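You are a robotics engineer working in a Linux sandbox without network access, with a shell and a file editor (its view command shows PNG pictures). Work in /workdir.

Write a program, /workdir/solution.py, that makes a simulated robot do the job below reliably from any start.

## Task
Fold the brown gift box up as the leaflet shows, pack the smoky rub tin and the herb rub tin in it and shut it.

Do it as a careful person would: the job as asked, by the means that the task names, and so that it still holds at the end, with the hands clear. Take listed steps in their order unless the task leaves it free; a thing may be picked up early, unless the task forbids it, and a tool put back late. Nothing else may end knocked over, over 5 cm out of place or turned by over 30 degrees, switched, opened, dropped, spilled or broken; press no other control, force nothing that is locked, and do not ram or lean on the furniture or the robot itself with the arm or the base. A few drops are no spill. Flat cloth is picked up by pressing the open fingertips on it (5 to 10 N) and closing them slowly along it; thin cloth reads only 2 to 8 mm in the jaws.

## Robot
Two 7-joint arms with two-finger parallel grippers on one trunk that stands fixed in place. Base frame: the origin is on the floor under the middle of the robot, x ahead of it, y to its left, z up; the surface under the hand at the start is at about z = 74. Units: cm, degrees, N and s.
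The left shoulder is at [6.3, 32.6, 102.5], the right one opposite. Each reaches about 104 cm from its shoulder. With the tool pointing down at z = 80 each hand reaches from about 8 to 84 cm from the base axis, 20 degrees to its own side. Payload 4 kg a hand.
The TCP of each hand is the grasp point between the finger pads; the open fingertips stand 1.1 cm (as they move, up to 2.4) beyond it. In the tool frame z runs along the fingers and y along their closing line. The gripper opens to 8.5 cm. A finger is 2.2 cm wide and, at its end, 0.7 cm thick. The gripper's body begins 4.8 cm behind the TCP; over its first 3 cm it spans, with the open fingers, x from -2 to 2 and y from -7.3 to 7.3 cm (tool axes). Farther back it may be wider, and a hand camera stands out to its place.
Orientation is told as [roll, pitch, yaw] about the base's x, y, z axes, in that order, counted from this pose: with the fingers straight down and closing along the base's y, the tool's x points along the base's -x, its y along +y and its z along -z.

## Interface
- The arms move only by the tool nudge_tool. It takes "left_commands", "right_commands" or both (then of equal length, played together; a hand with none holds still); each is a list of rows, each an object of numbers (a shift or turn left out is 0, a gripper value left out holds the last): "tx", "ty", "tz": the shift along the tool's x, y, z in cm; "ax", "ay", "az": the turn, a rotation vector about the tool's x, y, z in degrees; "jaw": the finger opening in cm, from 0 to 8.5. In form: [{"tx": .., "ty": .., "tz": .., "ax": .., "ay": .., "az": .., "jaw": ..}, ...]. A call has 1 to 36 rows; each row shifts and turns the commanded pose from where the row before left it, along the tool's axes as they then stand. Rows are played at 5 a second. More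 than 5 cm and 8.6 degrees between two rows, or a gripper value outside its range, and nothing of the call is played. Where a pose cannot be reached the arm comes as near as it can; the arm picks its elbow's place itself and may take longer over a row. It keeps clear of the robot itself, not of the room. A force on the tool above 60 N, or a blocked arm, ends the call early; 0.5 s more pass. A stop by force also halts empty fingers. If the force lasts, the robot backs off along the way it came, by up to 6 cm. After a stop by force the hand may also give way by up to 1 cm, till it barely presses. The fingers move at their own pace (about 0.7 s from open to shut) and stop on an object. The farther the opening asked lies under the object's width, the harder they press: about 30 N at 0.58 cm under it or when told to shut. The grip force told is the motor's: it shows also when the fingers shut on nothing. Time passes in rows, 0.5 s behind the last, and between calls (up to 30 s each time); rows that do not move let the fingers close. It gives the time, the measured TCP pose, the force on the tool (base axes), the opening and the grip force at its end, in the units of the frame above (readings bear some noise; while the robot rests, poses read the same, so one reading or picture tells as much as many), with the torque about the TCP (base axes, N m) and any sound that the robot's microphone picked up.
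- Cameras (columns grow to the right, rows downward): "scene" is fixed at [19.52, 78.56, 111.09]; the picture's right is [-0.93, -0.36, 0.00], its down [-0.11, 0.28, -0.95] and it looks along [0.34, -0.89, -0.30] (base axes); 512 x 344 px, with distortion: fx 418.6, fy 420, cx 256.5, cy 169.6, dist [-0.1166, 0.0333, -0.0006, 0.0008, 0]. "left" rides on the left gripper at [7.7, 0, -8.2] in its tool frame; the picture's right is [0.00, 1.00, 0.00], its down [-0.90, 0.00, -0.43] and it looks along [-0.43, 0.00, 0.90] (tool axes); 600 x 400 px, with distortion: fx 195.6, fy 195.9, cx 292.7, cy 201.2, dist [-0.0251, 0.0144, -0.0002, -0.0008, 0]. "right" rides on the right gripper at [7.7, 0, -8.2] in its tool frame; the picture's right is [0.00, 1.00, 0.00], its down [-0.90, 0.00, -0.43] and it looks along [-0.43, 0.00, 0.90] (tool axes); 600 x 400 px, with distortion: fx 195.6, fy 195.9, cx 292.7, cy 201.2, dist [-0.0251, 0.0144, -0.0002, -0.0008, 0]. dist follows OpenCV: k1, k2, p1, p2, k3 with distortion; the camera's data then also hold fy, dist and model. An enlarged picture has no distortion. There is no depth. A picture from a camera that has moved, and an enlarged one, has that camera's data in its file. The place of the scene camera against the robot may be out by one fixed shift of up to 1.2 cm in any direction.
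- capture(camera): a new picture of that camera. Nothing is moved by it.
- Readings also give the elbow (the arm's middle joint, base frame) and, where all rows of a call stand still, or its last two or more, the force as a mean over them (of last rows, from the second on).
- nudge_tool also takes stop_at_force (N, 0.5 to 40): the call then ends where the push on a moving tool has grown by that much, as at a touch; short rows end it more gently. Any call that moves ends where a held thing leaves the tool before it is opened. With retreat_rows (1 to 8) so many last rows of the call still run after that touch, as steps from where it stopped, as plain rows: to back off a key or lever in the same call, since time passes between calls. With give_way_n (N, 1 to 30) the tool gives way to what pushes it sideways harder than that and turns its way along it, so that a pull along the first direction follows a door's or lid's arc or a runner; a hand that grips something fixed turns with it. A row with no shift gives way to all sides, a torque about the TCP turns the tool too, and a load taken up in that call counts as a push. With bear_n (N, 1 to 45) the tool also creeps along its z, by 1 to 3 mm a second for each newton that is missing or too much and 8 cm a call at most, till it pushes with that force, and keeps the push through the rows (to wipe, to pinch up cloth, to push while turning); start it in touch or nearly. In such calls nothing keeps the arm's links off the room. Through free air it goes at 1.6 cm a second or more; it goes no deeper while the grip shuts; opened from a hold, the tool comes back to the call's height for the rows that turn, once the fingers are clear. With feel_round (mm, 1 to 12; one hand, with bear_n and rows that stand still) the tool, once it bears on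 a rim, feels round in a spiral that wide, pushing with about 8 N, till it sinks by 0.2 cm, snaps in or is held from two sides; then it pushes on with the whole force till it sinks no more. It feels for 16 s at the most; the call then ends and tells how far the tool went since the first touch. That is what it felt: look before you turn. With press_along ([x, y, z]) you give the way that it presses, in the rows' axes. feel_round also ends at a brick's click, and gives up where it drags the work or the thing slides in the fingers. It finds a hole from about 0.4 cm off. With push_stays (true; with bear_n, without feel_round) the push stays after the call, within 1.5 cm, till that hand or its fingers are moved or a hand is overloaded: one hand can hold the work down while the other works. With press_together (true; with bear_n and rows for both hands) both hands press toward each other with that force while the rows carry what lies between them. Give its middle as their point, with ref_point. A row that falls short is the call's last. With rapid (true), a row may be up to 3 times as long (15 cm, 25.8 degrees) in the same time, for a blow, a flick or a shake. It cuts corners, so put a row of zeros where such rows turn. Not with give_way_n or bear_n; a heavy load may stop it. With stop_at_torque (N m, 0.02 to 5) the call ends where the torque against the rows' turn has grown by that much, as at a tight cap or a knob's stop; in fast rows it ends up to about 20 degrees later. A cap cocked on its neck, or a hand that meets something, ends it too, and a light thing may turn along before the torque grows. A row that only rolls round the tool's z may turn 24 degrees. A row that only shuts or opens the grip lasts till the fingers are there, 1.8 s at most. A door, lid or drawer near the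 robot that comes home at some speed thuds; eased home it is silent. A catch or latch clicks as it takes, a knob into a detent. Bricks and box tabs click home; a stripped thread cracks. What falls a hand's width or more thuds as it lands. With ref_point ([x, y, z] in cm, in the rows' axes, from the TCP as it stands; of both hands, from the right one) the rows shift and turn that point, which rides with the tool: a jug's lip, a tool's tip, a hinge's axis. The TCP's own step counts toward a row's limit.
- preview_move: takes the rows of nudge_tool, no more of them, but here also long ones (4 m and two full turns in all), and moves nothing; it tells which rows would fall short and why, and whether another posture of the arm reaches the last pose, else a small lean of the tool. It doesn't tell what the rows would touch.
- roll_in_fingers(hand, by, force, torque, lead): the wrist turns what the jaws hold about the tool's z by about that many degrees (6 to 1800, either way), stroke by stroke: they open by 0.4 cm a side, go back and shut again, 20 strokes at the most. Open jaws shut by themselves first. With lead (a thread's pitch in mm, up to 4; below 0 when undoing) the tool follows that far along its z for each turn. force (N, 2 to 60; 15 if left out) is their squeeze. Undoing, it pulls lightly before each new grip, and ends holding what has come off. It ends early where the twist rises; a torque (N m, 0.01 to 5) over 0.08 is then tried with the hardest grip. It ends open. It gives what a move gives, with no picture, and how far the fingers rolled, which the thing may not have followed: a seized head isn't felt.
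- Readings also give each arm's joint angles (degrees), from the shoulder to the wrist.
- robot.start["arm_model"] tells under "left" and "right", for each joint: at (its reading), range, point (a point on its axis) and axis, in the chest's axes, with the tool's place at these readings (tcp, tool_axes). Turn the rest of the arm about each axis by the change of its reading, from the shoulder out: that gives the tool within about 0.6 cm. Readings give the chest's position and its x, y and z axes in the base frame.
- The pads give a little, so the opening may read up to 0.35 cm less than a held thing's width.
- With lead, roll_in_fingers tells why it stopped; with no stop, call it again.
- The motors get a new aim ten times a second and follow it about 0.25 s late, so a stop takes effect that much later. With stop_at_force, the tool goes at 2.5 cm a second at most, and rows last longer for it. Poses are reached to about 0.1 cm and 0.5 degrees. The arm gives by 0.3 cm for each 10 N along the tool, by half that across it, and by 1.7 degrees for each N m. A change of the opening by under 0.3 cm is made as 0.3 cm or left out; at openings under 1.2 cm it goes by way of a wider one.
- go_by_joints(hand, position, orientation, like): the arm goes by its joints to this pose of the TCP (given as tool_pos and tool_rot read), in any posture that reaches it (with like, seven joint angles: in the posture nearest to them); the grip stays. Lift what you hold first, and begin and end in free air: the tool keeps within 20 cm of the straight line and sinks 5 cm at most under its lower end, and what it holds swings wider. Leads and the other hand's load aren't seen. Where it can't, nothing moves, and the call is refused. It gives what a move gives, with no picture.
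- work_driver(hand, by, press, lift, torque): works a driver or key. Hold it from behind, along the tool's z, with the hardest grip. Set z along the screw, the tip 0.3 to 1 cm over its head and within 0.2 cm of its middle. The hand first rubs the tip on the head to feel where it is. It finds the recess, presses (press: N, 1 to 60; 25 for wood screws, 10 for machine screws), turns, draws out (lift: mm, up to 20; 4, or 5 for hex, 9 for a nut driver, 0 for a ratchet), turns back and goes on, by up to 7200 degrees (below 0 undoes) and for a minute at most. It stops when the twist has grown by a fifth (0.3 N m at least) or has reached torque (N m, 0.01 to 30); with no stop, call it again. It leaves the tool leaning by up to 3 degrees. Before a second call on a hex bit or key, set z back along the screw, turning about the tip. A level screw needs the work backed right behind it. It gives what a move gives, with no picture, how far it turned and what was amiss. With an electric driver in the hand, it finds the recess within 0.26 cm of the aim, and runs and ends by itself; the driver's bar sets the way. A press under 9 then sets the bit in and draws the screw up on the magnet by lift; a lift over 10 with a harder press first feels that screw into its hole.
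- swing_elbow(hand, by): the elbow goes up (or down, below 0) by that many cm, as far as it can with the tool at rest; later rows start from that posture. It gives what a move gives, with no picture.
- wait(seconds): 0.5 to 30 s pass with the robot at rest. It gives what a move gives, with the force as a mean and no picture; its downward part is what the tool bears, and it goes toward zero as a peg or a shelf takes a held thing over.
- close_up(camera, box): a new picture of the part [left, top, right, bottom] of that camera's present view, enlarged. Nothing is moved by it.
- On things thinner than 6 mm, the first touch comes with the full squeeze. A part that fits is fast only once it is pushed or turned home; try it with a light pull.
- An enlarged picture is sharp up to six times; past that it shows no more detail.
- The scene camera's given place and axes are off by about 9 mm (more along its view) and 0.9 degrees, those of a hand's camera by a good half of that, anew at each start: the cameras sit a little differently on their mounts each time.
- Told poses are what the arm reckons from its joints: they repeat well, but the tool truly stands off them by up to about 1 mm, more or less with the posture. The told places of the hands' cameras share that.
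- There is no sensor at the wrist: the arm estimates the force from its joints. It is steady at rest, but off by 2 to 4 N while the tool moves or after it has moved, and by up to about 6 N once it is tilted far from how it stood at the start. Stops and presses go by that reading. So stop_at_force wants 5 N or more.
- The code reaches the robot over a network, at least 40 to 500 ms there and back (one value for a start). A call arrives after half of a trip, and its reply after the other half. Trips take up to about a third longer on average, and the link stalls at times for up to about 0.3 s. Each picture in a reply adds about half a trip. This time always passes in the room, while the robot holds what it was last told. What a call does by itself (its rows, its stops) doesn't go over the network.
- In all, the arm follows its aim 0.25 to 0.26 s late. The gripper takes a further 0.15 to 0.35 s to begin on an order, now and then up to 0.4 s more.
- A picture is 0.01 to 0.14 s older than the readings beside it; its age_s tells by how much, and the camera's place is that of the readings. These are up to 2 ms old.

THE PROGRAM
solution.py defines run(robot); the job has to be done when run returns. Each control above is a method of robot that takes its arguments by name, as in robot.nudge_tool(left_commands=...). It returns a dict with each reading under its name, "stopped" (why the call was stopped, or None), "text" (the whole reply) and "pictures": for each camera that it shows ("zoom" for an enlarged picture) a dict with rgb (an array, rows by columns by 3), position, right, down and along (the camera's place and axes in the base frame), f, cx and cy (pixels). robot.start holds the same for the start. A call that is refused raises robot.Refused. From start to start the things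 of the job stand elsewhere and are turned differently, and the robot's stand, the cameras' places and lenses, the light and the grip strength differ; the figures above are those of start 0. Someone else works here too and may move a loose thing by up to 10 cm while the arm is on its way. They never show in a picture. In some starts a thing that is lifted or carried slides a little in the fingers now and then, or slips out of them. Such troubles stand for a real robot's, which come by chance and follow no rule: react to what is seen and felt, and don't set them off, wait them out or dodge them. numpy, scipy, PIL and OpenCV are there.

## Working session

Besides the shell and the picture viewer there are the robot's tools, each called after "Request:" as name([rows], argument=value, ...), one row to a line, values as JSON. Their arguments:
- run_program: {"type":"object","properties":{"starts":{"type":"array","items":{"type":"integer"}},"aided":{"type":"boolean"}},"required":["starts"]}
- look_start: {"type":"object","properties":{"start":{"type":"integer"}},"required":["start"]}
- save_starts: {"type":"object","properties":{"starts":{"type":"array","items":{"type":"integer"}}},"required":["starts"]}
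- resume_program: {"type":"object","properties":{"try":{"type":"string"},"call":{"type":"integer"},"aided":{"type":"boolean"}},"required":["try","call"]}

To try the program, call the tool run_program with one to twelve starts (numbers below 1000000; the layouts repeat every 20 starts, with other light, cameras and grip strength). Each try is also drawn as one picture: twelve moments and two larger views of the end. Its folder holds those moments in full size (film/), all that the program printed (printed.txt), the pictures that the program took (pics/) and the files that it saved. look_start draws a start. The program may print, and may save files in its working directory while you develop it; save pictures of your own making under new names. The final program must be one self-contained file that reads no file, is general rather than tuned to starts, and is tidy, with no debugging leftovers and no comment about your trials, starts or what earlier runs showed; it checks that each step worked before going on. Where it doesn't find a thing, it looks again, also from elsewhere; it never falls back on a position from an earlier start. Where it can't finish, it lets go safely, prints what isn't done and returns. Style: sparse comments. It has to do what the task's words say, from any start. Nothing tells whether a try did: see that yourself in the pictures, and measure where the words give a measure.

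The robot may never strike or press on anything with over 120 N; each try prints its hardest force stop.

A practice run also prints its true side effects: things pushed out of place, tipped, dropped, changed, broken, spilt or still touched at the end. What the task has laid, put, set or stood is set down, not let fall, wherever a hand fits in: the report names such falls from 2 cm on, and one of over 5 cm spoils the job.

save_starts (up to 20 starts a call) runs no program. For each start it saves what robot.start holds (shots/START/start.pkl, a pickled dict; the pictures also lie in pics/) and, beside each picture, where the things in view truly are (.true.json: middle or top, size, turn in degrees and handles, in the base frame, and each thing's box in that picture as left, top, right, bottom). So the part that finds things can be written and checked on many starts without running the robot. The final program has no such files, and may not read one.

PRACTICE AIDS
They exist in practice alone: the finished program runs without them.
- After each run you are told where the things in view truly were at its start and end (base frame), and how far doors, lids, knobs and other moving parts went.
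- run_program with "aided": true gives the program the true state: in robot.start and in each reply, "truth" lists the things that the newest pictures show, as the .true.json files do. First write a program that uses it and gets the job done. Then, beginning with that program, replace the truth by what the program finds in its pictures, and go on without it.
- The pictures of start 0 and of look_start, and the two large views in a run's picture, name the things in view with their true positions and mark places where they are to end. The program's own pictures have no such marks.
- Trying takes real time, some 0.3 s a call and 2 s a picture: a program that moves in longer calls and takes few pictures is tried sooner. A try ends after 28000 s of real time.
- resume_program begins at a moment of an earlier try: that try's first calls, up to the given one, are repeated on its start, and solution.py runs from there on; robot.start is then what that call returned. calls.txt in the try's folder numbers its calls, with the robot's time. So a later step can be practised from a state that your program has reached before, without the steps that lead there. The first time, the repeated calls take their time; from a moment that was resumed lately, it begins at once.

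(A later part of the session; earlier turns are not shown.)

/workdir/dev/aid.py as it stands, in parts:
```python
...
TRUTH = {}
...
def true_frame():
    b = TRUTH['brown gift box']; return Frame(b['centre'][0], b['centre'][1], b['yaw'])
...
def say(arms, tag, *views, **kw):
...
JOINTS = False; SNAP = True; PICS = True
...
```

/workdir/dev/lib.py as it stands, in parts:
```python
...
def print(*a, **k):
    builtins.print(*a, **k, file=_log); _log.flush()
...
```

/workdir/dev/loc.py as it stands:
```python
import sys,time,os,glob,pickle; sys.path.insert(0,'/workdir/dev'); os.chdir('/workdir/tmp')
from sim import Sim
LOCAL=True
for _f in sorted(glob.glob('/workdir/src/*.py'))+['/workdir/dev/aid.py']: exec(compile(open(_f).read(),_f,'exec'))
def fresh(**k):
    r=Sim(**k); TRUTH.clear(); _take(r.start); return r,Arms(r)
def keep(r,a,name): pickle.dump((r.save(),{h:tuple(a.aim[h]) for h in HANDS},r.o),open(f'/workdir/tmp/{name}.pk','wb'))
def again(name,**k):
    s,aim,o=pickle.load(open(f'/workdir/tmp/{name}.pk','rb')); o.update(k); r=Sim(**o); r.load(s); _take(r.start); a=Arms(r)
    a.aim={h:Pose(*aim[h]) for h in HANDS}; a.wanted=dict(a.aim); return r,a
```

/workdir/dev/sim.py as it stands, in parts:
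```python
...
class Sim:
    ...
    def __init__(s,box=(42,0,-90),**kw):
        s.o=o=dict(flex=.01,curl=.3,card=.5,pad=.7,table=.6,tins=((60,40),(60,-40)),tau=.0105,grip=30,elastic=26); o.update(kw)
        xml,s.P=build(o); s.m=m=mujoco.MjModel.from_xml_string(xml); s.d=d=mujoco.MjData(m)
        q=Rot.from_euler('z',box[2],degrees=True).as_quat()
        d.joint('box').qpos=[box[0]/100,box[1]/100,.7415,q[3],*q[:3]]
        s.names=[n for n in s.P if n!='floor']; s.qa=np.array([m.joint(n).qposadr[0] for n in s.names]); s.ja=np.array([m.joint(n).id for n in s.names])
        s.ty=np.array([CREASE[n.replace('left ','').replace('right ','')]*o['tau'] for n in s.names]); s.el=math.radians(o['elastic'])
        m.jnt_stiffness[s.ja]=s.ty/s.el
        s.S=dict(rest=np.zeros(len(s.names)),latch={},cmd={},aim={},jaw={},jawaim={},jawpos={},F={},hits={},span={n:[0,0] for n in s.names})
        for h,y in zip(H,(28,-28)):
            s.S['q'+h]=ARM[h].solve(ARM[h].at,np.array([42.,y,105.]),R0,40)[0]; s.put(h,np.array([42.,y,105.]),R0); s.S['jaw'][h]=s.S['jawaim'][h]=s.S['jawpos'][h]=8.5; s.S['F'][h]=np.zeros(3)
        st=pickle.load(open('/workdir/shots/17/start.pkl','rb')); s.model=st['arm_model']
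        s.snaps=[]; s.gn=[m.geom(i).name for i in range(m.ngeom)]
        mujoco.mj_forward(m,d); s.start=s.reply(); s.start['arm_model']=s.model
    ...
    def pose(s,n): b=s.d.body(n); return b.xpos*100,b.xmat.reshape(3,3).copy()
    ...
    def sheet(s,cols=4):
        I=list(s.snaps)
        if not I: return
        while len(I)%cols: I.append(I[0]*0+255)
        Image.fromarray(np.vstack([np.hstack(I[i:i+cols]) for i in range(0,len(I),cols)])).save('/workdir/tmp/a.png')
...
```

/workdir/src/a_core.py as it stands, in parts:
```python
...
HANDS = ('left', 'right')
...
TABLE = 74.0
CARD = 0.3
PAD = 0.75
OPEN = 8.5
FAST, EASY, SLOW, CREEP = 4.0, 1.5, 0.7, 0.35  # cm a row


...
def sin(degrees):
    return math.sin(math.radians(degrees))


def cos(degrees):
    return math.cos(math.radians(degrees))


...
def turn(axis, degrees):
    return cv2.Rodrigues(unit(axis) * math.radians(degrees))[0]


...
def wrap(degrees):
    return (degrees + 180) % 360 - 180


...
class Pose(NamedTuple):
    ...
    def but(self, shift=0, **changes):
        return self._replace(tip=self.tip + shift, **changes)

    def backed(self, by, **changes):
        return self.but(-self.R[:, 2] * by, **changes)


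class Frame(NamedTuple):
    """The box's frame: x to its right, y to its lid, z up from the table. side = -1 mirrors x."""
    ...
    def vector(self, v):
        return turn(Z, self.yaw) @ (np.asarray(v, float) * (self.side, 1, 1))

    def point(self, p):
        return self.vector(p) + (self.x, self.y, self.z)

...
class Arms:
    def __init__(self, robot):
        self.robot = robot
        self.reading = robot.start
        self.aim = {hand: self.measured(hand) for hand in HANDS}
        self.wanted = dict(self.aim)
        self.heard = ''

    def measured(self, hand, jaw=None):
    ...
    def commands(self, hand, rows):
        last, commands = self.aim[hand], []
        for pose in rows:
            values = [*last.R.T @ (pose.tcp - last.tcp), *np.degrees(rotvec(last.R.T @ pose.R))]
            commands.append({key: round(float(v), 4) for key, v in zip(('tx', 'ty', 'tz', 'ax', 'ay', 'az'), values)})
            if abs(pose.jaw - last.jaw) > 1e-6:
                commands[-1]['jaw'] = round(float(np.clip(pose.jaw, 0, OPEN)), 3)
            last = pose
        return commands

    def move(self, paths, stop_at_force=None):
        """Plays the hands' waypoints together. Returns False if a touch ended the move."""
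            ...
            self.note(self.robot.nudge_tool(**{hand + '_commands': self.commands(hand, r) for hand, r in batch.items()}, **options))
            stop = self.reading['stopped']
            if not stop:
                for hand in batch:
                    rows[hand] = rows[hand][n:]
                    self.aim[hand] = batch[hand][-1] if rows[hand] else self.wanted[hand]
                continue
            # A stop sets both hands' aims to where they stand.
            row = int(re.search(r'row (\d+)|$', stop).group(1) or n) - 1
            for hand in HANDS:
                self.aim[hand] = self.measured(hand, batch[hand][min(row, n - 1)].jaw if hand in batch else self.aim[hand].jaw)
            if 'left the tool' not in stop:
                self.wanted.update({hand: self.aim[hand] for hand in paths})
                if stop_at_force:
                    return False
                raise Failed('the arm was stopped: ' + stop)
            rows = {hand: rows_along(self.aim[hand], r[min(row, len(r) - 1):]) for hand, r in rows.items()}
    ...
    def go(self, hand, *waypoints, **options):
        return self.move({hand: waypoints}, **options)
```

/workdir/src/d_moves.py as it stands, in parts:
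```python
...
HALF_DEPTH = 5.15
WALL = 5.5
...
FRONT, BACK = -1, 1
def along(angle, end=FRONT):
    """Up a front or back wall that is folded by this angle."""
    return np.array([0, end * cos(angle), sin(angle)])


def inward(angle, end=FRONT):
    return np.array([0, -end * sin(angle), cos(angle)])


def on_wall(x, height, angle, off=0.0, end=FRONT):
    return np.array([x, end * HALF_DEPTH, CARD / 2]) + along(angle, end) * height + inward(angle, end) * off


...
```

```bash
cd /workdir; sed -i 's/o=dict(flex=.01,curl=.3,/o=dict(flex=.02,curl=.5,/' dev/sim.py; python3 - <<'EOF'
s=open('src/a_core.py').read()
s=s.replace("""            if abs(pose.jaw - last.jaw) > 1e-6:
                commands[-1]['jaw'] = round(float(np.clip(pose.jaw, 0, OPEN)), 3)
""","""            jaw = 0.0 if pose.jaw < JAW_STEP else round(min(float(pose.jaw), OPEN), 3)
            if abs(jaw - self.jaw[hand]) >= JAW_STEP:
                commands[-1]['jaw'] = self.jaw[hand] = jaw
""")
s=s.replace("OPEN = 8.5\n","OPEN = 8.5\nJAW_STEP = 0.31\n")
s=s.replace("""        self.heard = ''
""","""        self.jaw = dict.fromkeys(HANDS, math.inf)
        self.heard = ''
""")
s=s.replace("""            row = int(re.search""","""            self.jaw.update(dict.fromkeys(batch, math.inf))
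            row = int(re.search""")
open('src/a_core.py','w').write(s)
EOF
cat > dev/st4.py <<'EOF'
def stroke(a, h, F, crease, end, length, inset=1.5, start=0, top=40, squeeze=(1.2, 1.6), press=(1.0, 1.2), cam=X, views=(), finish=None):
    reach, rise = inset + PAD, length * sin(start)

    def rolled(roll, jaw, height, step=SLOW):
        heel = np.array([crease[0], crease[1] - end * reach, CARD + height])
        return F.pose(heel + along(roll, end) * (PAD + jaw / 2), inward(roll, end), cam, jaw, step)

    def span(roll):
        return reach * cos(roll) + math.sqrt(length ** 2 - (rise + reach * sin(roll)) ** 2) - PAD - np.interp(roll, (0, top), squeeze)

    wide = min(OPEN, length + inset + 0.8)
    K = dict(half=9, at=(crease[0], crease[1] + end * 1, 4))
    a.go(h, rolled(-3, wide, 8, FAST), rolled(-3, wide, 4, EASY))
    a.go(h, rolled(-3, wide, 0.5, EASY), rolled(-3, wide, -press[0], CREEP))
    a.go(h, *[rolled(-3, span(0), -press[0], CREEP)] * 3); say(a, 'sq')
    rolls = np.linspace(-3, top, 13)[1:]
    for part in (rolls[:4], rolls[4:8], rolls[8:]):
        a.go(h, *[rolled(t, span(min(top, t + 6)), -np.interp(t, (0, top), press)) for t in part]); say(a, f'roll{part[-1]:.0f}', *views, **K)
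    if finish:
        for r, w in finish:
            a.go(h, rolled(r, w, -press[0], CREEP), rolled(r, w, -press[0], CREEP)); say(a, f'fin{r},{w}', *views, **K)
    last = a.aim[h]; r = finish[-1][0] if finish else top
    a.go(h, rolled(r, last.jaw, -.3, EASY), *[rolled(r, wide, -.3, FAST)] * 2)
    a.go(h, rolled(r, wide, 3, EASY), rolled(0, wide, 6, FAST)); say(a, 'off')
EOF
cat > tmp/t1.py <<'EOF'
exec(open('/workdir/dev/loc.py').read()); exec(open('/workdir/dev/st2.py').read()); exec(open('/workdir/dev/st4.py').read())
for curl in (.3,.5):
  for k in (dict(inset=1.5),dict(inset=2.1),dict(inset=2.1,press=(.8,.8)),dict(inset=2.1,press=(.8,.8),squeeze=(.9,1.6))):
    r,a=fresh(box=(43,-2,179),curl=curl); F=true_frame(); print('==',curl,k)
    try:
        stroke(a,'left',F,(-2.5,-5.15),FRONT,WALL,**k)
    except Failed as e: print(e)
EOF
python3 tmp/t1.py | grep -v "^   " | cut -c1-150
```

```text
== 0.3 {'inset': 1.5}
sq t6.5  box(43.0,-2.3,0.0) 179 t0 L:F0,16,24 w6.18 g19 e1.2 
roll11 t7.8 FW=15 box(43.0,-2.6,0.0) 179 t0 L:F0,15,25 w5.92 g21 e1.1 
roll26 t9.1 FW=32 box(43.0,-2.8,0.0) 179 t0 L:F0,19,31 w5.55 g19 e1.3 
roll40 t10.4 FW=46 box(43.0,-3.0,0.0) 179 t0 L:F0,19,34 w5.01 g17 e1.4 
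off t13.6 FW=20 box(42.9,-3.9,0.0) 179 t0 L:F0,0,0 w7.74 g3 e0.0 
== 0.3 {'inset': 2.1}
sq t6.5  box(43.0,-2.3,0.0) 179 t0 L:F0,16,24 w6.78 g18 e1.2 
roll11 t7.8 FW=16 box(43.0,-2.7,0.0) 179 t0 L:F0,15,24 w6.46 g21 e1.1 
roll26 t9.1 FW=35 box(43.0,-2.8,0.0) 179 t0 L:F0,19,31 w6.01 g19 e1.3 
roll40 t10.4 FW=51 box(43.0,-3.0,0.0) 179 t0 L:F0,18,34 w5.51 g16 e1.4 
off t13.6 FW=25 box(43.0,-3.7,0.0) 179 t0 L:F0,0,0 w8.35 g3 e0.0 
== 0.3 {'inset': 2.1, 'press': (0.8, 0.8)}
sq t6.3  box(43.0,-2.5,0.0) 179 t0 L:F0,13,20 w6.72 g15 e1.0 
roll11 t7.6 FW=16 box(43.0,-2.9,0.0) 179 t0 L:F0,11,18 w6.38 g16 e0.8 
roll26 t8.9 FW=34 box(43.0,-3.1,0.0) 179 t0 L:F0,14,22 w5.91 g14 e1.0 
roll40 t10.2 FW=49 box(43.0,-3.3,0.0) 179 t0 L:F0,13,24 w5.42 g10 e1.0 
off t13.4 FW=23 box(43.0,-3.8,0.0) 179 t0 L:F0,0,0 w8.35 g3 e0.0 
== 0.3 {'inset': 2.1, 'press': (0.8, 0.8), 'squeeze': (0.9, 1.6)}
sq t6.1  box(43.0,-2.1,0.0) 179 t0 L:F0,14,20 w7.02 g15 e1.0 
roll11 t7.4 FW=17 box(43.0,-2.6,0.0) 179 t0 L:F0,11,18 w6.67 g15 e0.8 
roll26 t8.7 FW=33 box(43.0,-3.1,0.0) 179 t0 L:F0,14,22 w5.82 g14 e0.9 
roll40 t10.0 FW=15 box(43.0,-3.4,0.0) 179 t0 L:F0,5,14 w4.88 g7 e0.5 
off t13.2 FW=15 box(43.0,-3.8,0.0) 179 t0 L:F0,0,0 w8.35 g3 e0.0 
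== 0.5 {'inset': 1.5}
sq t6.5  box(43.0,-2.3,0.0) 179 t0 L:F0,16,24 w6.18 g19 e1.2 
roll11 t7.8 FW=15 box(43.0,-2.6,0.0) 179 t0 L:F0,15,25 w5.92 g21 e1.1 
roll26 t9.1 FW=32 box(43.0,-2.7,0.0) 179 t0 L:F0,19,31 w5.55 g19 e1.3 
roll40 t10.4 FW=46 box(43.0,-3.0,0.0) 179 t0 L:F0,19,34 w5.0 g17 e1.4 
off t13.6 FW=19 box(42.9,-3.7,0.0) 179 t0 L:F0,0,0 w7.74 g3 e0.0 
== 0.5 {'inset': 2.1}
sq t6.5  box(43.0,-2.4,0.0) 179 t0 L:F0,16,24 w6.77 g18 e1.2 
roll11 t7.8 FW=16 box(43.0,-2.7,0.0) 179 t0 L:F0,15,24 w6.46 g21 e1.1 
roll26 t9.1 FW=35 box(43.0,-2.8,0.0) 179 t0 L:F0,19,31 w6.01 g20 e1.3 
roll40 t10.4 FW=51 box(43.0,-3.0,0.0) 179 t0 L:F0,18,35 w5.51 g16 e1.4 
off t13.6 FW=25 box(43.0,-3.6,0.0) 179 t0 L:F0,0,0 w8.35 g3 e0.0 
== 0.5 {'inset': 2.1, 'press': (0.8, 0.8)}
sq t6.3  box(43.0,-2.5,0.0) 179 t0 L:F0,13,20 w6.72 g15 e1.0 
roll11 t7.6 FW=16 box(43.0,-2.9,0.0) 179 t0 L:F0,12,19 w6.38 g16 e0.8 
roll26 t8.9 FW=34 box(43.0,-3.1,0.0) 179 t0 L:F0,14,22 w5.91 g14 e1.0 
roll40 t10.2 FW=49 box(43.0,-3.3,0.0) 179 t0 L:F0,13,24 w5.42 g10 e1.0 
off t13.4 FW=23 box(42.9,-3.9,0.0) 179 t0 L:F0,0,0 w8.35 g3 e0.0 
== 0.5 {'inset': 2.1, 'press': (0.8, 0.8), 'squeeze': (0.9, 1.6)}
sq t6.1  box(43.0,-2.1,0.0) 179 t0 L:F0,14,20 w7.02 g15 e1.0 
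roll11 t7.4 FW=17 box(43.0,-2.6,0.0) 179 t0 L:F0,11,18 w6.67 g15 e0.8 
roll26 t8.7 FW=33 box(43.0,-3.1,0.0) 179 t0 L:F0,13,22 w5.81 g14 e0.9 
roll40 t10.0 FW=18 box(43.0,-3.4,0.0) 179 t0 L:F0,6,19 w4.79 g9 e0.7 
off t13.2 FW=18 box(43.0,-3.8,0.0) 179 t0 L:F0,0,0 w8.35 g3 e0.0 
```

```bash
cd /workdir; python3 - <<'EOF'
s=open('dev/st4.py').read()
i=s.index("    last = a.aim[h]")
s=s[:i]+'''    r = finish[-1][0] if finish else top
    loose = rolled(r, a.aim[h].jaw, 0.3, EASY); free = loose.but(jaw=min(OPEN, loose.jaw + 2.5))
    a.go(h, loose._replace(jaw=loose.jaw + 1), free, free)
    a.go(h, free.backed(5, step=EASY)); say(a, 'off')
'''
open('dev/st4.py','w').write(s)
EOF
cat > tmp/t1.py <<'EOF'
exec(open('/workdir/dev/loc.py').read()); exec(open('/workdir/dev/st2.py').read()); exec(open('/workdir/dev/st4.py').read())
r,a=fresh(box=(43,-2,179),curl=.3); F=true_frame()
stroke(a,'left',F,(-2.5,-5.15),FRONT,WALL,inset=2,press=(.9,.9)); keep(r,a,'s1')
for k in (dict(top=35,finish=[(35,3.5),(35,2.5),(35,1.5)]),dict(top=25,finish=[(25,4.5),(25,3.5),(25,2.5),(25,1.5)])):
    r,a=again('s1'); F=true_frame(); print('==',k)
    stroke(a,'left',F,(-2.5,-5.15),FRONT,WALL,inset=2.2,press=(.9,.9),start=22,squeeze=(.6,1.),views=((90,0),),**k)
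    if k['top']==35: r.sheet(3)
EOF
python3 tmp/t1.py | cut -c1-150
```

```text
sq t6.3  box(43.0,-2.4,0.0) 179 t0 L:F0,15,22 w6.65 g17 e1.1 
       Lpad:table=11 Lpad:floor=10 Lpad:FW=23
roll11 t7.6 FW=16 box(43.0,-2.8,0.0) 179 t0 L:F0,13,21 w6.32 g18 e0.9 
       Lpad:floor=10 Lpad:FW=13
roll26 t8.9 FW=34 box(43.0,-3.0,0.0) 179 t0 L:F0,15,25 w5.86 g16 e1.1 
       Lpad:floor=9 Lpad:FW=14
roll40 t10.2 FW=49 box(43.0,-3.2,0.0) 179 t0 L:F0,14,26 w5.38 g12 e1.1 
       Lpad:floor=7 Lpad:FW=18
off t12.6 FW=22 box(42.9,-4.4,0.0) 178 t0 L:F1,9,-10 w7.4 g3 e0.6 
       Lpad:floor=11 Lpad:FW=13 Lwrist:righta_pad=12 Lwrist:righta_coupler=6 Lwrist:righta_follower=6
== {'top': 35, 'finish': [(35, 3.5), (35, 2.5), (35, 1.5)]}
sq t18.5 FW=24 box(42.9,-4.4,0.0) 178 t0 L:F0,10,22 w6.97 g13 e1.1 
       Lwrist:righta_coupler=42 Lwrist:righta_follower=10 Lpad:table=15 Lpad:floor=6 Lpad2:FW=7
roll10 t19.8 FW=47 box(42.9,-4.5,0.0) 178 t0 L:F0,9,20 w6.21 g9 e0.9 
       Lpad:table=6 Lpad:floor=7 Lpad2:FW=18
roll22 t21.1 FW=74 box(42.9,-4.5,0.0) 178 t0 L:F0,4,21 w5.14 g2 e0.9 
       Lpad:floor=8 Lpad2:FW=14
roll35 t22.4 FW=94 box(42.9,-4.5,0.0) 178 t0 L:F0,2,13 w4.68 g2 e0.5 
       Lpad:floor=9 Lpad2:FW=6
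fin35,3.5 t23.5 FW=106 box(42.9,-4.5,0.0) 178 t0 L:F0,2,20 w3.3 g3 e0.8 
       Lpad:floor=10 Lpad2:FW=5 Lwrist:righta_pad=2
fin35,2.5 t24.6 FW=116 box(42.9,-4.5,0.0) 178 t0 L:F0,3,20 w2.25 g4 e0.8 
       Lpad:floor=10 Lpad2:FW=4 Lwrist:righta_pad=3
fin35,1.5 t25.7 FW=126 box(42.9,-4.5,0.0) 178 t0 L:F0,5,21 w1.42 g2 e0.8 
       Lpad:floor=10 Lpad2:FW=2 Lwrist:righta_pad=5 Lpad:FW=5
off t28.1 FW=66 box(42.8,-9.0,0.0) 178 t0 L:F2,22,-26 w3.87 g2 e1.5 R:F-2,-22,26 w8.62 g6 e1.3 
       Lpad:floor=9 Lpad:FW=5 Lpad2:FW=4 Lwrist:righta_pad=17 Lwrist:righta_coupler=5 Lwrist:righta_follower=22
== {'top': 25, 'finish': [(25, 4.5), (25, 3.5), (25, 2.5), (25, 1.5)]}
sq t18.5 FW=24 box(42.9,-4.4,0.0) 178 t0 L:F0,10,22 w6.97 g13 e1.1 
       Lwrist:righta_coupler=42 Lwrist:righta_follower=10 Lpad:table=15 Lpad:floor=6 Lpad2:FW=7
roll6 t19.8 FW=39 box(42.9,-4.5,0.0) 178 t0 L:F0,11,19 w6.54 g9 e0.9 
       Lpad:table=6 Lpad:floor=7 Lpad2:FW=19
roll16 t21.1 FW=63 box(42.9,-4.5,0.0) 178 t0 L:F0,5,21 w5.59 g5 e0.9 
       Lpad:floor=7 Lpad2:FW=16
roll25 t22.4 FW=75 box(42.9,-4.5,0.0) 178 t0 L:F0,4,13 w5.58 g0 e0.5 
       Lpad:floor=9 Lpad2:FW=8
fin25,4.5 t23.5 FW=86 box(42.9,-4.5,0.0) 178 t0 L:F0,2,21 w4.36 g1 e0.8 
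       Lpad:floor=9 Lpad2:FW=7
fin25,3.5 t24.6 FW=97 box(42.9,-4.6,0.0) 178 t0 L:F0,1,21 w3.32 g2 e0.8 
       Lpad:floor=10 Lpad2:FW=5
fin25,2.5 t25.7 FW=108 box(42.9,-4.6,0.0) 178 t0 L:F0,1,20 w2.29 g2 e0.8 
       Lpad:floor=10 Lpad2:FW=2
fin25,1.5 t26.8 FW=119 box(42.9,-4.6,0.0) 178 t0 L:F0,5,22 w1.54 g5 e0.9 
       Lpad:floor=10 Lpad2:FW=2 Lpad:FW=7
off t29.2 FW=62 box(42.8,-8.3,0.0) 178 t0 L:F1,13,-21 w3.87 g2 e1.1 R:F-1,-13,21 w8.5 g1 e1.0 
       Lpad:floor=10 Lpad:FW=7 Lpad2:FW=4 Lspring:FW=3 Lwrist:righta_coupler=23
```

View /workdir/tmp/a.png

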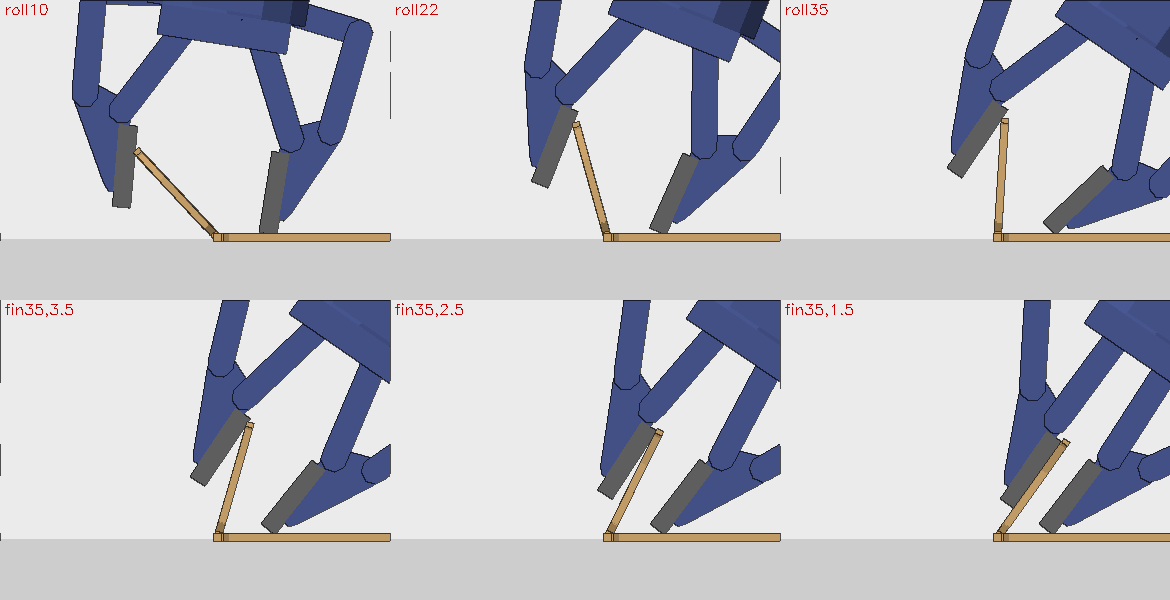

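```bash
cd /workdir
cat > dev/st4.py <<'EOF'
GRIP_X, GRIP_HEIGHT = -2.5, 1.8

def wall_grip(F, angle, jaw=0, step=SLOW, x=GRIP_X, height=GRIP_HEIGHT, camera=X, cant=0.0):
    return F.pose(on_wall(x, height, angle), along(angle) * cos(cant) + X * sin(cant), camera, jaw, step)

def tilted(F, angle, lift=0.0):
    """Turns poses about the front crease so that the lid's end rises."""
    M, pivot = turn(F.vector(X) * F.side, angle), F.point((0, -HALF_DEPTH, 0))
    return lambda p: p._replace(tip=pivot + M @ (p.tip - pivot) + Z * lift, R=M @ p.R)

def front_wall(a, h, F, cam=X, views=(), top=36, x=GRIP_X):
    K = dict(half=9, at=(x, -6, 4))
    def rolled(roll, jaw, height, step=SLOW, heel=2.6):
        return F.pose(np.array([x, heel - HALF_DEPTH, CARD + height]) + along(roll) * (PAD + jaw / 2), inward(roll), cam, jaw, step)
    press = -0.95
    a.go(h, rolled(-3, 8.2, 8, FAST), rolled(-3, 8.2, 4, EASY))
    a.go(h, rolled(-3, 8.2, 0.5, EASY), rolled(-3, 8.2, press, CREEP))
    a.go(h, *[rolled(-3, 6.1, press, CREEP)] * 3); say(a, 'sq')
    for part in np.split(np.linspace(-3, top, 13)[1:], 2):
        a.go(h, *[rolled(t, np.interp(t, (-3, 10, 25, 40), (6.1, 5.75, 5.25, 4.6)), press - 0.005 * t) for t in part]); say(a, f'roll{part[-1]:.0f}', *views, **K)
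    loose = rolled(top, a.aim[h].jaw, 0.5, EASY)
    a.go(h, loose, loose.but(jaw=6.5), loose.but(jaw=8), loose.but(jaw=8), rolled(15, 8.3, 2, EASY, 3.0)); say(a, 'off')
    again = lambda *k: rolled(*k, heel=3.7)
    a.go(h, again(-3, 8.3, 1.5, EASY), again(-3, 8.3, 0.5, EASY), again(-3, 8.3, press, CREEP)); say(a, 'dn', *views, **K)
    a.go(h, *[again(-3, 6.4, press, CREEP)] * 3); say(a, 'sq')
    a.go(h, *[again(t, np.interp(t, (-3, 10, 26), (6.4, 5.6, 4.2)), press, SLOW) for t in np.linspace(-3, 26, 10)[1:]]); say(a, 'roll', *views, **K)
    a.go(h, again(26, 3.4, press, CREEP), again(22, 2.6, press, CREEP), again(22, 2.6, press)); say(a, 'close', *views, **K)
    F = F._replace(**dict(zip('xy', F.point((0, 1.1, 0)))))
    a.go(h, again(22, 2.6, 0, SLOW).but(jaw=1.5), wall_grip(F, 108, 0, x=x, camera=cam), *[wall_grip(F, 100, x=x, camera=cam)] * 3); say(a, 'clamp', *views, **K)
    return F

def overfold(a, h, F, cam=X, views=(), last=135):
    a.go(h, *[wall_grip(F, t, camera=cam) for t in np.linspace(100, last, 6)]); say(a, 'over', *views)
    a.go(h, *[wall_grip(F, t, camera=cam, step=EASY) for t in np.linspace(last, 70, 5)[1:]]); say(a, 'back')

def carry(a, h, F0, F1, cam=X, angle=72, lift=0.8):
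    n = max(1, math.ceil(abs(wrap(F1.yaw - F0.yaw)) / 15))
    frames = [Frame(F0.x + (F1.x - F0.x) * t, F0.y + (F1.y - F0.y) * t, F0.yaw + wrap(F1.yaw - F0.yaw) * t, TABLE + lift, F0.side) for t in np.arange(n + 1) / n]
    a.go(h, *[wall_grip(f, angle, 0, 0.9, camera=cam) for f in frames], wall_grip(F1, angle, camera=cam))

LID = 9.95
def back_wall(a, F, views=(), last=150, tilt=16, rest=68, lid_x=3.0):
    K = dict(half=24, at=(0, 5, 12))
    def lid_grip(wall, lid, step=SLOW, jaw=0.0):
        return F.pose(on_wall(lid_x, WALL, wall, end=BACK) + along(lid, BACK) * (LID - 1.6), along(lid, BACK), X, jaw, step)
    raised = tilted(F, tilt)
    near = lambda back, jaw, step: raised(F.pose((lid_x, 19.0, CARD / 2 - 0.6), along(16, BACK), X, jaw, step)).backed(back)
    a.move({'left': [tilted(F, t + 6)(wall_grip(F, rest, step=EASY)) for t in (0, tilt / 2, tilt)], 'right': [near(12, 8, FAST).but(Z * 10), near(12, 8, FAST)]}); say(a, 'tilt', *views, **K)
    a.go('right', near(0, 8, EASY)); say(a, 'in', *views, **K)
    a.go('right', *[near(0, 0, EASY)] * 3); say(a, 'clamp', *views, **K)
    path = [(38, 45), (50, 60), (65, 75), (80, 88), (95, 92), (110, 92), (125, 94), (135, 96)]
    a.move({'left': [tilted(F, 8)(wall_grip(F, rest + 8)), wall_grip(F, 85)], 'right': [lid_grip(*path[0], CREEP)]}); say(a, 'start', *views, **K)
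    a.go('right', *[lid_grip(*p) for p in path[1:4]]); say(a, 'up', *views, **K)
    a.move({'right': [lid_grip(*p) for p in path[4:]], 'left': [wall_grip(F, 60)]}); say(a, 'over', *views, **K)
    for t in range(140, 200, 5):
        a.go('right', lid_grip(t, 98, CREEP)); say(a, f'push{t}')
        if TRUTH['back wall']['now'] > last: break
    say(a, 'pushed', *views, **K)
    a.move({'right': [lid_grip(*p) for p in ((140, 98), (120, 95), (100, 90), (85, 85))], 'left': [wall_grip(F, 60)] * 4 + [wall_grip(F, 75)]}); say(a, 'back', *views, **K)
    free = lid_grip(85, 85, EASY, 3)
    a.go('right', free, free); a.go('right', free.backed(9)); say(a, 'free', *views, **K)
EOF
cat > tmp/t1.py <<'EOF'
exec(open('/workdir/dev/loc.py').read()); exec(open('/workdir/dev/st4.py').read())
def start(**k):
    r,a=fresh(box=(44,3,179),**k); a.go('right',a.aim['right'].but((0,-20,0))); return r,a
for k,dy in ((dict(curl=.3,pad=.6),0),(dict(curl=.3),.4),(dict(table=.4),-.4),({},0)):
    r,a=start(**k); F=true_frame(); print('==',k,dy)
    F=front_wall(a,'left',F._replace(y=F.y+dy)); print(F)
overfold(a,'left',F); keep(r,a,'front'); pickle.dump(tuple(F),open('F.pk','wb'))
EOF
python3 tmp/t1.py | grep -v "^   " | cut -c1-150
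```

```text
== {'curl': 0.3, 'pad': 0.6} 0
sq t8.0  box(44.0,2.5,0.0) 179 t0 L:F0,14,23 w6.44 g16 e1.1 
roll16 t9.7 FW=22 box(44.0,2.2,0.0) 179 t0 L:F0,15,25 w6.08 g16 e1.1 
roll36 t11.4 FW=43 box(44.0,1.9,0.0) 179 t0 L:F0,20,32 w5.31 g16 e1.3 
off t13.5 FW=17 box(44.0,1.4,0.0) 179 t0 L:F0,0,0 w7.94 g3 e0.0 
dn t15.8 FW=17 box(44.0,1.4,0.0) 179 t0 L:F0,1,24 w8.16 g9 e1.0 
sq t17.5 FW=17 box(44.0,1.4,0.0) 179 t0 L:F0,6,24 w6.6 g9 e1.1 
roll t19.8 FW=51 box(43.9,0.2,0.0) 179 t0 L:F0,16,26 w4.7 g14 e1.1 
close t21.3 FW=51 box(43.9,-0.5,0.0) 179 t0 L:F1,23,40 w4.0 g30 e1.7 
clamp t23.8 FW=98 box(44.0,1.8,0.1) 179 t1 L:F0,0,1 w0.25 g30 e0.1 
Frame(x=np.float64(43.980802352918985), y=np.float64(1.9001675353279694), yaw=179.0, z=74.0, side=1)
== {'curl': 0.3} 0.4
sq t8.0  box(44.0,3.0,0.0) 179 t0 L:F0,15,23 w6.46 g18 e1.1 
roll16 t9.7 FW=22 box(44.0,2.6,0.0) 179 t0 L:F0,15,25 w6.1 g17 e1.1 
roll36 t11.4 FW=44 box(44.0,2.4,0.0) 179 t0 L:F0,20,33 w5.36 g18 e1.4 
off t13.5 FW=18 box(43.9,0.9,0.0) 179 t0 L:F0,0,0 w7.94 g3 e0.0 
dn t15.8 FW=18 box(43.9,0.9,0.0) 179 t0 L:F0,1,24 w8.16 g9 e1.0 
sq t17.5 FW=18 box(43.9,0.9,0.0) 179 t0 L:F0,8,24 w6.61 g10 e1.1 
roll t19.8 FW=49 box(44.0,0.5,0.0) 179 t0 L:F0,16,26 w4.73 g14 e1.1 
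close t21.3 FW=49 box(43.9,-0.2,0.0) 179 t0 L:F0,21,38 w4.12 g30 e1.6 
clamp t23.8 FW=56 box(43.9,-0.8,0.0) 179 t0 L:F0,-7,18 w1.93 g30 e0.8 
Frame(x=np.float64(43.980802352918985), y=np.float64(2.3001675353279696), yaw=179.0, z=74.0, side=1)
== {'table': 0.4} -0.4
sq t8.0  box(44.0,2.1,0.0) 179 t0 L:F0,14,23 w6.45 g17 e1.1 
roll16 t9.7 FW=22 box(44.0,1.6,0.0) 179 t0 L:F0,13,25 w6.09 g16 e1.1 
roll36 t11.4 FW=43 box(44.0,1.4,0.0) 179 t0 L:F0,16,32 w5.33 g16 e1.3 
off t13.5 FW=17 box(43.9,0.0,0.0) 179 t0 L:F0,0,0 w7.94 g3 e0.0 
dn t15.8 FW=17 box(43.9,0.0,0.0) 179 t0 L:F0,-1,26 w8.05 g7 e1.2 
sq t17.5 FW=17 box(43.9,0.0,0.0) 179 t0 L:F0,8,24 w6.61 g10 e1.1 
roll t19.8 FW=35 box(43.9,-0.7,0.0) 179 t0 L:F0,13,26 w4.77 g14 e1.1 
close t21.3 FW=29 box(43.9,-1.6,0.0) 179 t0 L:F0,15,33 w4.33 g30 e1.4 
clamp t23.8 FW=17 box(43.9,-3.8,0.0) 179 t0 L:F0,0,0 w0.75 g3 e0.0 
Frame(x=np.float64(43.980802352918985), y=np.float64(1.5001675353279695), yaw=179.0, z=74.0, side=1)
== {} 0
sq t8.0  box(44.0,2.6,0.0) 179 t0 L:F0,15,23 w6.47 g18 e1.1 
roll16 t9.7 FW=22 box(44.0,2.2,0.0) 179 t0 L:F0,15,25 w6.11 g17 e1.1 
roll36 t11.4 FW=44 box(44.0,2.0,0.0) 179 t0 L:F0,20,33 w5.36 g18 e1.4 
off t13.5 FW=18 box(43.9,0.5,0.0) 179 t0 L:F0,0,0 w7.94 g3 e0.0 
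dn t15.8 FW=18 box(43.9,0.5,0.0) 179 t0 L:F0,-1,26 w8.05 g7 e1.2 
sq t17.5 FW=18 box(43.9,0.5,0.0) 179 t0 L:F0,8,24 w6.61 g10 e1.1 
roll t19.8 FW=37 box(44.0,-0.2,0.0) 179 t0 L:F0,16,27 w4.78 g15 e1.1 
close t21.3 FW=32 box(43.9,-1.0,0.0) 179 t0 L:F0,18,33 w4.38 g30 e1.4 
clamp t23.8 FW=17 box(43.9,-3.5,0.0) 178 t0 L:F0,0,0 w0.67 g4 e0.0 
Frame(x=np.float64(43.980802352918985), y=np.float64(1.9001675353279694), yaw=179.0, z=74.0, side=1)
over t26.5 FW=12 box(43.9,-3.0,0.0) 179 t1 L:F0,0,1 w0.19 g30 e0.0 
back t29.4 FW=18 box(43.9,-3.6,0.0) 179 t0 L:F0,0,0 w0.31 g30 e0.0 
```

```bash
cd /workdir; python3 - <<'EOF'
s=open('dev/st4.py').read()
i=s.index("def front_wall"); j=s.index("def overfold")
s=s[:i]+'''def front_wall(a, h, F, cam=X, views=(), top=38, x=GRIP_X, top2=33, sq=(1.15, 1.4), sq2=(0.7, 1.0), p2=0.7):
    K = dict(half=9, at=(x, -6, 4))

    def rolled(heel, roll, jaw, height, step=SLOW):
        return F.pose(np.array([x, heel - HALF_DEPTH, CARD + height]) + along(roll) * (PAD + jaw / 2), inward(roll), cam, jaw, step)

    def span(heel, rise, roll):
        return heel * cos(roll) + math.sqrt(WALL ** 2 - (rise + heel * sin(roll)) ** 2) - PAD

    heel, press = 2.9, -0.95
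    a.go(h, rolled(heel, -3, OPEN, 8, FAST), rolled(heel, -3, OPEN, 4, EASY))
    a.go(h, rolled(heel, -3, OPEN, 0.5, EASY), rolled(heel, -3, OPEN, press, CREEP))
    jaw = lambda t: span(heel, 0, t) - np.interp(t, (0, top), sq)
    a.go(h, *[rolled(heel, -3, jaw(0), press, CREEP)] * 3); say(a, 'sq')
    for part in np.split(np.linspace(-3, top, 13)[1:], 2):
        a.go(h, *[rolled(heel, t, jaw(min(top, t + 6)), press - 0.003 * t) for t in part]); say(a, f'roll{part[-1]:.0f}', *views, **K)
    a.go(h, *[rolled(heel, t, np.interp(t, (10, top), (7.2, jaw(top) + 0.7)), press * .7) for t in np.linspace(top, 10, 8)], rolled(heel, 10, 7.2, press * .7)); say(a, 'down')
    heel = 5.3
    a.go(h, rolled(2.9, 10, 7.2, 0.8, EASY), rolled(3.3, 0, OPEN, 0.8, EASY), rolled(3.3, 0, OPEN, 0.4, EASY)); say(a, 'off')
    a.go(h, rolled(heel, 0, OPEN, 0.4), rolled(heel, 0, OPEN, -p2, CREEP)); say(a, 'dn', *views, **K)
    jaw = lambda t: span(4.05, 1.8, t) - np.interp(t, (0, top2), sq2)
    a.go(h, *[rolled(heel, 0, jaw(0), -p2, CREEP)] * 2); say(a, 'sq')
    a.go(h, *[rolled(heel, t, jaw(min(top2, t + 5)), -p2) for t in np.linspace(0, top2, 10)[1:]]); say(a, 'roll', *views, **K)
    a.go(h, rolled(heel, top2, 4.4, -p2, CREEP), rolled(heel, 22, 3.8, -p2, CREEP), rolled(heel, 22, 3.8, -p2)); say(a, 'close', *views, **K)
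    F = F._replace(**dict(zip('xy', F.point((0, heel - 4.05, 0)))))
    a.go(h, rolled(heel, 22, 3.8, 0, SLOW).but(jaw=2.5), wall_grip(F, 100, 0, x=x, camera=cam), *[wall_grip(F, 95, x=x, camera=cam)] * 3); say(a, 'clamp', *views, **K)
    return F

'''+s[j:]
open('dev/st4.py','w').write(s)
EOF
python3 tmp/t1.py | grep -v "^   " | cut -c1-150
```

```text
== {'curl': 0.3, 'pad': 0.6} 0
sq t8.0  box(44.0,2.6,0.0) 179 t0 L:F0,14,23 w6.84 g16 e1.1 
roll18 t9.7 FW=24 box(44.0,2.2,0.0) 179 t0 L:F0,15,24 w6.38 g14 e1.0 
roll38 t11.4 FW=48 box(44.0,2.0,0.0) 179 t0 L:F0,16,30 w5.58 g14 e1.2 
down t13.7 FW=22 box(44.0,1.9,0.0) 179 t0 L:F0,2,10 w6.98 g1 e0.4 
off t15.0 FW=22 box(44.0,1.9,0.0) 179 t0 L:F0,0,0 w8.46 g3 e0.0 
dn t16.9 FW=22 box(44.0,1.8,0.0) 179 t0 L:F0,0,12 w8.53 g2 e0.5 
sq t18.0 FW=26 box(44.0,1.7,0.0) 179 t0 L:F0,9,15 w8.04 g11 e0.7 
roll t20.3 FW=91 box(44.0,1.6,0.0) 179 t0 L:F0,3,13 w5.58 g2 e0.5 
close t22.2 FW=102 box(44.0,1.6,0.0) 179 t0 L:F0,2,16 w3.8 g1 e0.7 
clamp t25.1 FW=89 BW=5 box(44.0,1.7,0.5) 179 t6 L:F0,1,1 w0.25 g30 e0.1 
Frame(x=np.float64(43.97818449195339), y=np.float64(1.750190381054511), yaw=179.0, z=74.0, side=1)
== {'curl': 0.3} 0.4
sq t8.0  box(44.0,3.1,0.0) 179 t0 L:F0,15,23 w6.86 g18 e1.1 
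roll18 t9.7 FW=25 box(44.0,2.7,0.0) 179 t0 L:F0,15,24 w6.47 g18 e1.1 
roll38 t11.4 FW=49 box(44.0,2.5,0.0) 179 t0 L:F0,16,30 w5.62 g15 e1.2 
down t13.7 FW=23 box(44.0,2.4,0.0) 179 t0 L:F0,2,10 w6.98 g1 e0.4 
off t15.0 FW=23 box(44.0,2.4,0.0) 179 t0 L:F0,0,0 w8.46 g3 e0.0 
dn t16.9 FW=23 box(44.0,2.2,0.0) 179 t0 L:F0,0,12 w8.53 g2 e0.5 
sq t18.0 FW=27 box(44.0,2.2,0.0) 179 t0 L:F0,9,15 w8.04 g11 e0.7 
roll t20.3 FW=92 box(44.0,2.1,0.0) 179 t0 L:F0,3,13 w5.58 g2 e0.5 
close t22.2 FW=103 box(44.0,2.1,0.0) 179 t0 L:F0,2,16 w3.8 g1 e0.7 
clamp t25.1 FW=89 BW=5 box(44.0,2.0,0.5) 179 t6 L:F0,0,1 w0.26 g30 e0.0 
Frame(x=np.float64(43.97818449195339), y=np.float64(2.150190381054511), yaw=179.0, z=74.0, side=1)
== {'table': 0.4} -0.4
sq t8.0  box(44.0,2.2,0.0) 179 t0 L:F0,14,23 w6.86 g18 e1.1 
roll18 t9.7 FW=25 box(44.0,1.8,0.0) 179 t0 L:F0,12,24 w6.46 g17 e1.0 
roll38 t11.4 FW=48 box(44.0,1.5,0.0) 179 t0 L:F0,14,30 w5.6 g14 e1.2 
down t13.7 FW=22 box(44.0,1.5,0.0) 179 t0 L:F0,3,15 w6.92 g1 e0.6 
off t15.0 FW=22 box(44.0,1.5,0.0) 179 t0 L:F0,0,0 w8.46 g3 e0.0 
dn t16.9 FW=23 box(44.0,1.4,0.0) 179 t0 L:F0,1,14 w8.52 g3 e0.6 
sq t18.0 FW=25 box(44.0,1.2,0.0) 179 t0 L:F0,7,15 w8.05 g11 e0.7 
roll t20.3 FW=89 box(44.0,1.1,0.0) 179 t0 L:F0,3,17 w5.53 g2 e0.7 
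close t22.2 FW=101 box(44.0,1.1,0.0) 179 t0 L:F0,1,16 w3.81 g0 e0.7 
clamp t25.1 FW=89 BW=5 box(43.9,1.2,0.5) 179 t6 L:F0,0,1 w0.26 g30 e0.0 
Frame(x=np.float64(43.97818449195339), y=np.float64(1.350190381054511), yaw=179.0, z=74.0, side=1)
== {} 0
sq t8.0  box(44.0,2.7,0.0) 179 t0 L:F0,15,23 w6.86 g17 e1.2 
roll18 t9.7 FW=25 box(44.0,2.3,0.0) 179 t0 L:F0,15,24 w6.47 g18 e1.1 
roll38 t11.4 FW=49 box(44.0,2.1,0.0) 179 t0 L:F0,17,30 w5.63 g15 e1.2 
down t13.7 FW=23 box(44.0,2.0,0.0) 179 t0 L:F0,4,15 w6.91 g2 e0.6 
off t15.0 FW=23 box(44.0,2.0,0.0) 179 t0 L:F0,0,0 w8.46 g3 e0.0 
dn t16.9 FW=23 box(44.0,1.8,0.0) 179 t0 L:F0,0,14 w8.51 g3 e0.6 
sq t18.0 FW=27 box(44.0,1.7,0.0) 179 t0 L:F0,9,15 w8.05 g11 e0.7 
roll t20.3 FW=90 box(44.0,1.6,0.0) 179 t0 L:F0,4,17 w5.52 g3 e0.7 
close t22.2 FW=102 box(44.0,1.6,0.0) 179 t0 L:F0,2,16 w3.8 g1 e0.7 
clamp t25.1 FW=89 BW=5 box(43.9,1.6,0.5) 179 t5 L:F0,0,1 w0.26 g30 e0.0 
Frame(x=np.float64(43.97818449195339), y=np.float64(1.750190381054511), yaw=179.0, z=74.0, side=1)
over t28.0 FW=129 BW=4 box(43.9,1.1,0.4) 179 t4 L:F0,1,7 w0.26 g30 e0.2 
back t30.9 FW=67 BW=2 L=2 box(44.0,2.0,0.5) 179 t3 L:F0,0,0 w0.26 g30 e0.0 
```

```bash
cd /workdir; python3 - <<'EOF'
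s=open('dev/st4.py').read()
s=s.replace("""for t in np.linspace(last, 70, 5)[1:]]); say(a, 'back')""","""for t in np.linspace(last, 70, 5)[1:]]); say(a, 'back')
    a.go(h, wall_grip(F, 70, 1.5, camera=cam), wall_grip(F, 70, 1.5, camera=cam)); a.go(h, *[wall_grip(F, 70, camera=cam)] * 3); say(a, 'settle')""")
open('dev/st4.py','w').write(s)
EOF
cat > tmp/t1.py <<'EOF'
exec(open('/workdir/dev/loc.py').read()); exec(open('/workdir/dev/st4.py').read())
r,a=fresh(box=(44,3,179)); a.go('right',a.aim['right'].but((0,-20,0))); F=true_frame()
F=front_wall(a,'left',F); overfold(a,'left',F); print(F); keep(r,a,'front')
EOF
python3 tmp/t1.py | tail -5; cat > tmp/t2.py <<'EOF'
exec(open('/workdir/dev/loc.py').read()); exec(open('/workdir/dev/st4.py').read())
r,a=again('front'); F=true_frame(); JOINTS=True
back_wall(a,F,views=((90,0),)); r.sheet(); print(r.S['span']); keep(r,a,'back')
EOF
python3 tmp/t2.py | cut -c1-220
```

```text
back t30.9 FW=67 BW=2 L=2 box(44.0,2.0,0.5) 179 t3 L:F0,0,0 w0.26 g30 e0.0 
       Lpad:floor=19 Lpad:FW=11 Lpad2:FW=18
settle t34.5 FW=70 box(44.0,1.7,0.0) 179 t0 L:F0,0,1 w0.24 g30 e0.0 
       Lpad:FW=10 Lpad2:FW=21
Frame(x=np.float64(43.97818449195339), y=np.float64(1.750190381054511), yaw=179.0, z=74.0, side=1)
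tilt t37.2 FW=60 BW=-3 L=-2 box(44.0,1.9,1.3) 179 t14 L:F0,-1,2 w0.24 g30 e0.1 q[-35  72 -61 112  39  20 147] R:F0,0,0 w8.07 g3 e0.0 q[-74  77 -76 115  21  48 175] 
       R-LIMIT7=175 Lpad:FW=10 Lpad2:FW=18
in t39.3 FW=61 BW=-2 box(44.0,1.9,1.3) 179 t15 L:F0,-1,2 w0.24 g30 e0.1 q[-35  72 -61 112  39  20 147] R:F0,0,0 w8.07 g3 e0.0 q[-59  81 -67 122  28  25 170] 
       R-LIMIT7=173 Lpad:FW=10 Lpad2:FW=19
clamp t40.8 FW=52 BW=4 L=17 TF=4 box(44.0,1.6,0.6) 179 t7 L:F-1,-4,1 w0.24 g30 e0.2 q[-35  72 -61 112  39  20 147] R:F1,4,0 w0.3 g30 e0.2 q[-61  80 -68 121  27  27 171] 
       Lpad:FW=10 Lpad2:FW=18 Rspring:TF=0 Rpad:lid=9 Rpad2:TF=9 Rpad:TF=4
start t44.1 FW=89 BW=26 L=17 box(44.0,1.9,0.3) 179 t3 L:F1,3,1 w0.24 g30 e0.1 q[  6  48 -39 100  37  42 119] R:F-1,-3,0 w0.26 g30 e0.1 q[-49  60 -68 124  23  22 158] 
       Lpad:FW=10 Lpad2:FW=20 Rpad:lid=9 Rpad2:TF=9 Rpad:TF=4
up t48.4 FW=86 BW=76 L=13 box(44.0,1.8,0.1) 179 t1 L:F0,2,1 w0.24 g30 e0.1 q[  6  48 -39 100  37  42 119] R:F0,-2,0 w0.26 g30 e0.1 q[  9  34 -44  99  26  56 117] 
       Lpad:FW=8 Lpad2:FW=19 Rpad:lid=8 Rpad:TF=4 Rpad2:TF=9
over t51.3 FW=60 BW=125 L=-25 TF=-3 box(44.0,1.8,0.0) 179 t0 L:F0,1,0 w0.26 g30 e0.1 q[-21  58 -53 111  36  22 137] R:F0,-1,9 w0.29 g30 e0.4 q[ 26  42 -38  85  30  68 109] 
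       Lpad:FW=8 Lpad2:FW=19 Rpad:lid=10 Rpad:TF=4 Rpad2:TF=9
push140 t52.4 FW=60 BW=130 L=-28 TF=-4 box(44.0,1.8,0.0) 179 t0 L:F0,1,0 w0.26 g30 e0.1 q[-21  58 -53 111  36  22 137] R:F0,0,9 w0.29 g30 e0.4 q[ 28  44 -37  82  31  71 108] 
       Lpad:FW=7 Lpad2:FW=11 Rpad:lid=15 Rpad:TF=4 Rpad2:TF=8
push145 t53.3 FW=60 BW=135 L=-33 TF=-3 RBE=-4 LBE=-4 box(44.0,1.8,0.0) 179 t0 L:F0,1,0 w0.26 g30 e0.1 q[-21  58 -53 111  36  22 137] R:F0,0,10 w0.29 g30 e0.4 q[ 28  45 -37  82  31  70 108] 
       Lpad:FW=7 Lpad2:FW=11 Rpad:lid=15 Rpad:TF=0 Rpad2:TF=8 Rpad2:lid=4
push150 t54.2 FW=60 BW=139 L=-37 TF=-3 RBE=-7 LBE=-7 box(44.0,1.8,0.0) 179 t0 L:F0,1,0 w0.26 g30 e0.0 q[-21  58 -53 111  36  22 137] R:F0,0,12 w0.29 g30 e0.5 q[ 29  45 -37  82  31  70 108] 
       Lpad:FW=7 Lpad2:FW=12 Rpad:lid=11 Rpad2:lid=6 Rpad2:TF=8
push155 t55.1 FW=60 BW=142 L=-40 TF=-3 RBE=-12 LBE=-12 box(44.0,1.8,0.0) 179 t0 L:F0,1,0 w0.25 g30 e0.0 q[-21  58 -53 111  36  22 137] R:F0,1,16 w0.3 g30 e0.7 q[ 29  46 -36  82  31  70 107] 
       Lpad:FW=7 Lpad2:FW=12 Rpad:lid=11 Rpad2:lid=8 Rpad2:TF=8
push160 t56.0 FW=60 BW=146 L=-44 TF=-3 RBE=-18 LBE=-18 box(44.0,1.8,0.0) 179 t0 L:F0,1,0 w0.26 g30 e0.0 q[-21  58 -53 111  36  22 137] R:F0,1,19 w0.3 g30 e0.8 q[ 29  46 -36  82  32  69 107] 
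       Lpad:FW=9 Lpad2:FW=14 Rpad:lid=10 Rpad2:lid=9 Rpad2:TF=8
push165 t56.9 FW=60 BW=150 L=-49 TF=-3 RBE=-27 LBE=-27 box(44.0,1.8,0.0) 179 t0 L:F0,1,0 w0.26 g30 e0.0 q[-21  58 -53 111  36  22 137] R:F0,1,20 w0.29 g30 e0.9 q[ 29  47 -36  82  32  69 107] 
       Lpad:FW=7 Lpad2:FW=12 Rpad:lid=10 Rpad2:lid=8 Rpad2:TF=7
pushed t56.9 FW=60 BW=150 L=-49 TF=-3 RBE=-27 LBE=-27 box(44.0,1.8,0.0) 179 t0 L:F0,1,0 w0.26 g30 e0.0 q[-21  58 -53 111  36  22 137] R:F0,1,20 w0.29 g30 e0.9 q[ 29  47 -36  82  32  69 107] 
       
back t60.8 FW=76 BW=87 L=-6 box(44.0,1.6,0.2) 179 t2 L:F0,-1,0 w0.26 g30 e0.1 q[ -5  50 -43 106  36  32 126] R:F0,1,-1 w0.28 g30 e0.1 q[  6  33 -45 101  25  53 119] 
       Lpad:FW=7 Lpad2:FW=12 Rpad:lid=10 Rpad2:lid=8 Rpad2:TF=8
free t63.4 FW=75 BW=81 L=-25 box(44.0,1.7,0.0) 179 t0 L:F0,0,0 w0.25 g30 e0.0 q[ -5  50 -43 106  36  32 126] 
       Lpad:FW=7 Lpad2:FW=12 Rpad:lid=5 Rpad2:lid=7 Rpad2:TF=8 Rspring:TF=0 Rpad:TF=0
{'front wall': [np.float64(-0.00785028454211788), np.float64(128.76019123600653)], 'back wall': [np.float64(-3.4191920808087275), np.float64(150.33860499237304)], 'lid': [np.float64(-48.99745875820483), np.float64(18.454
```

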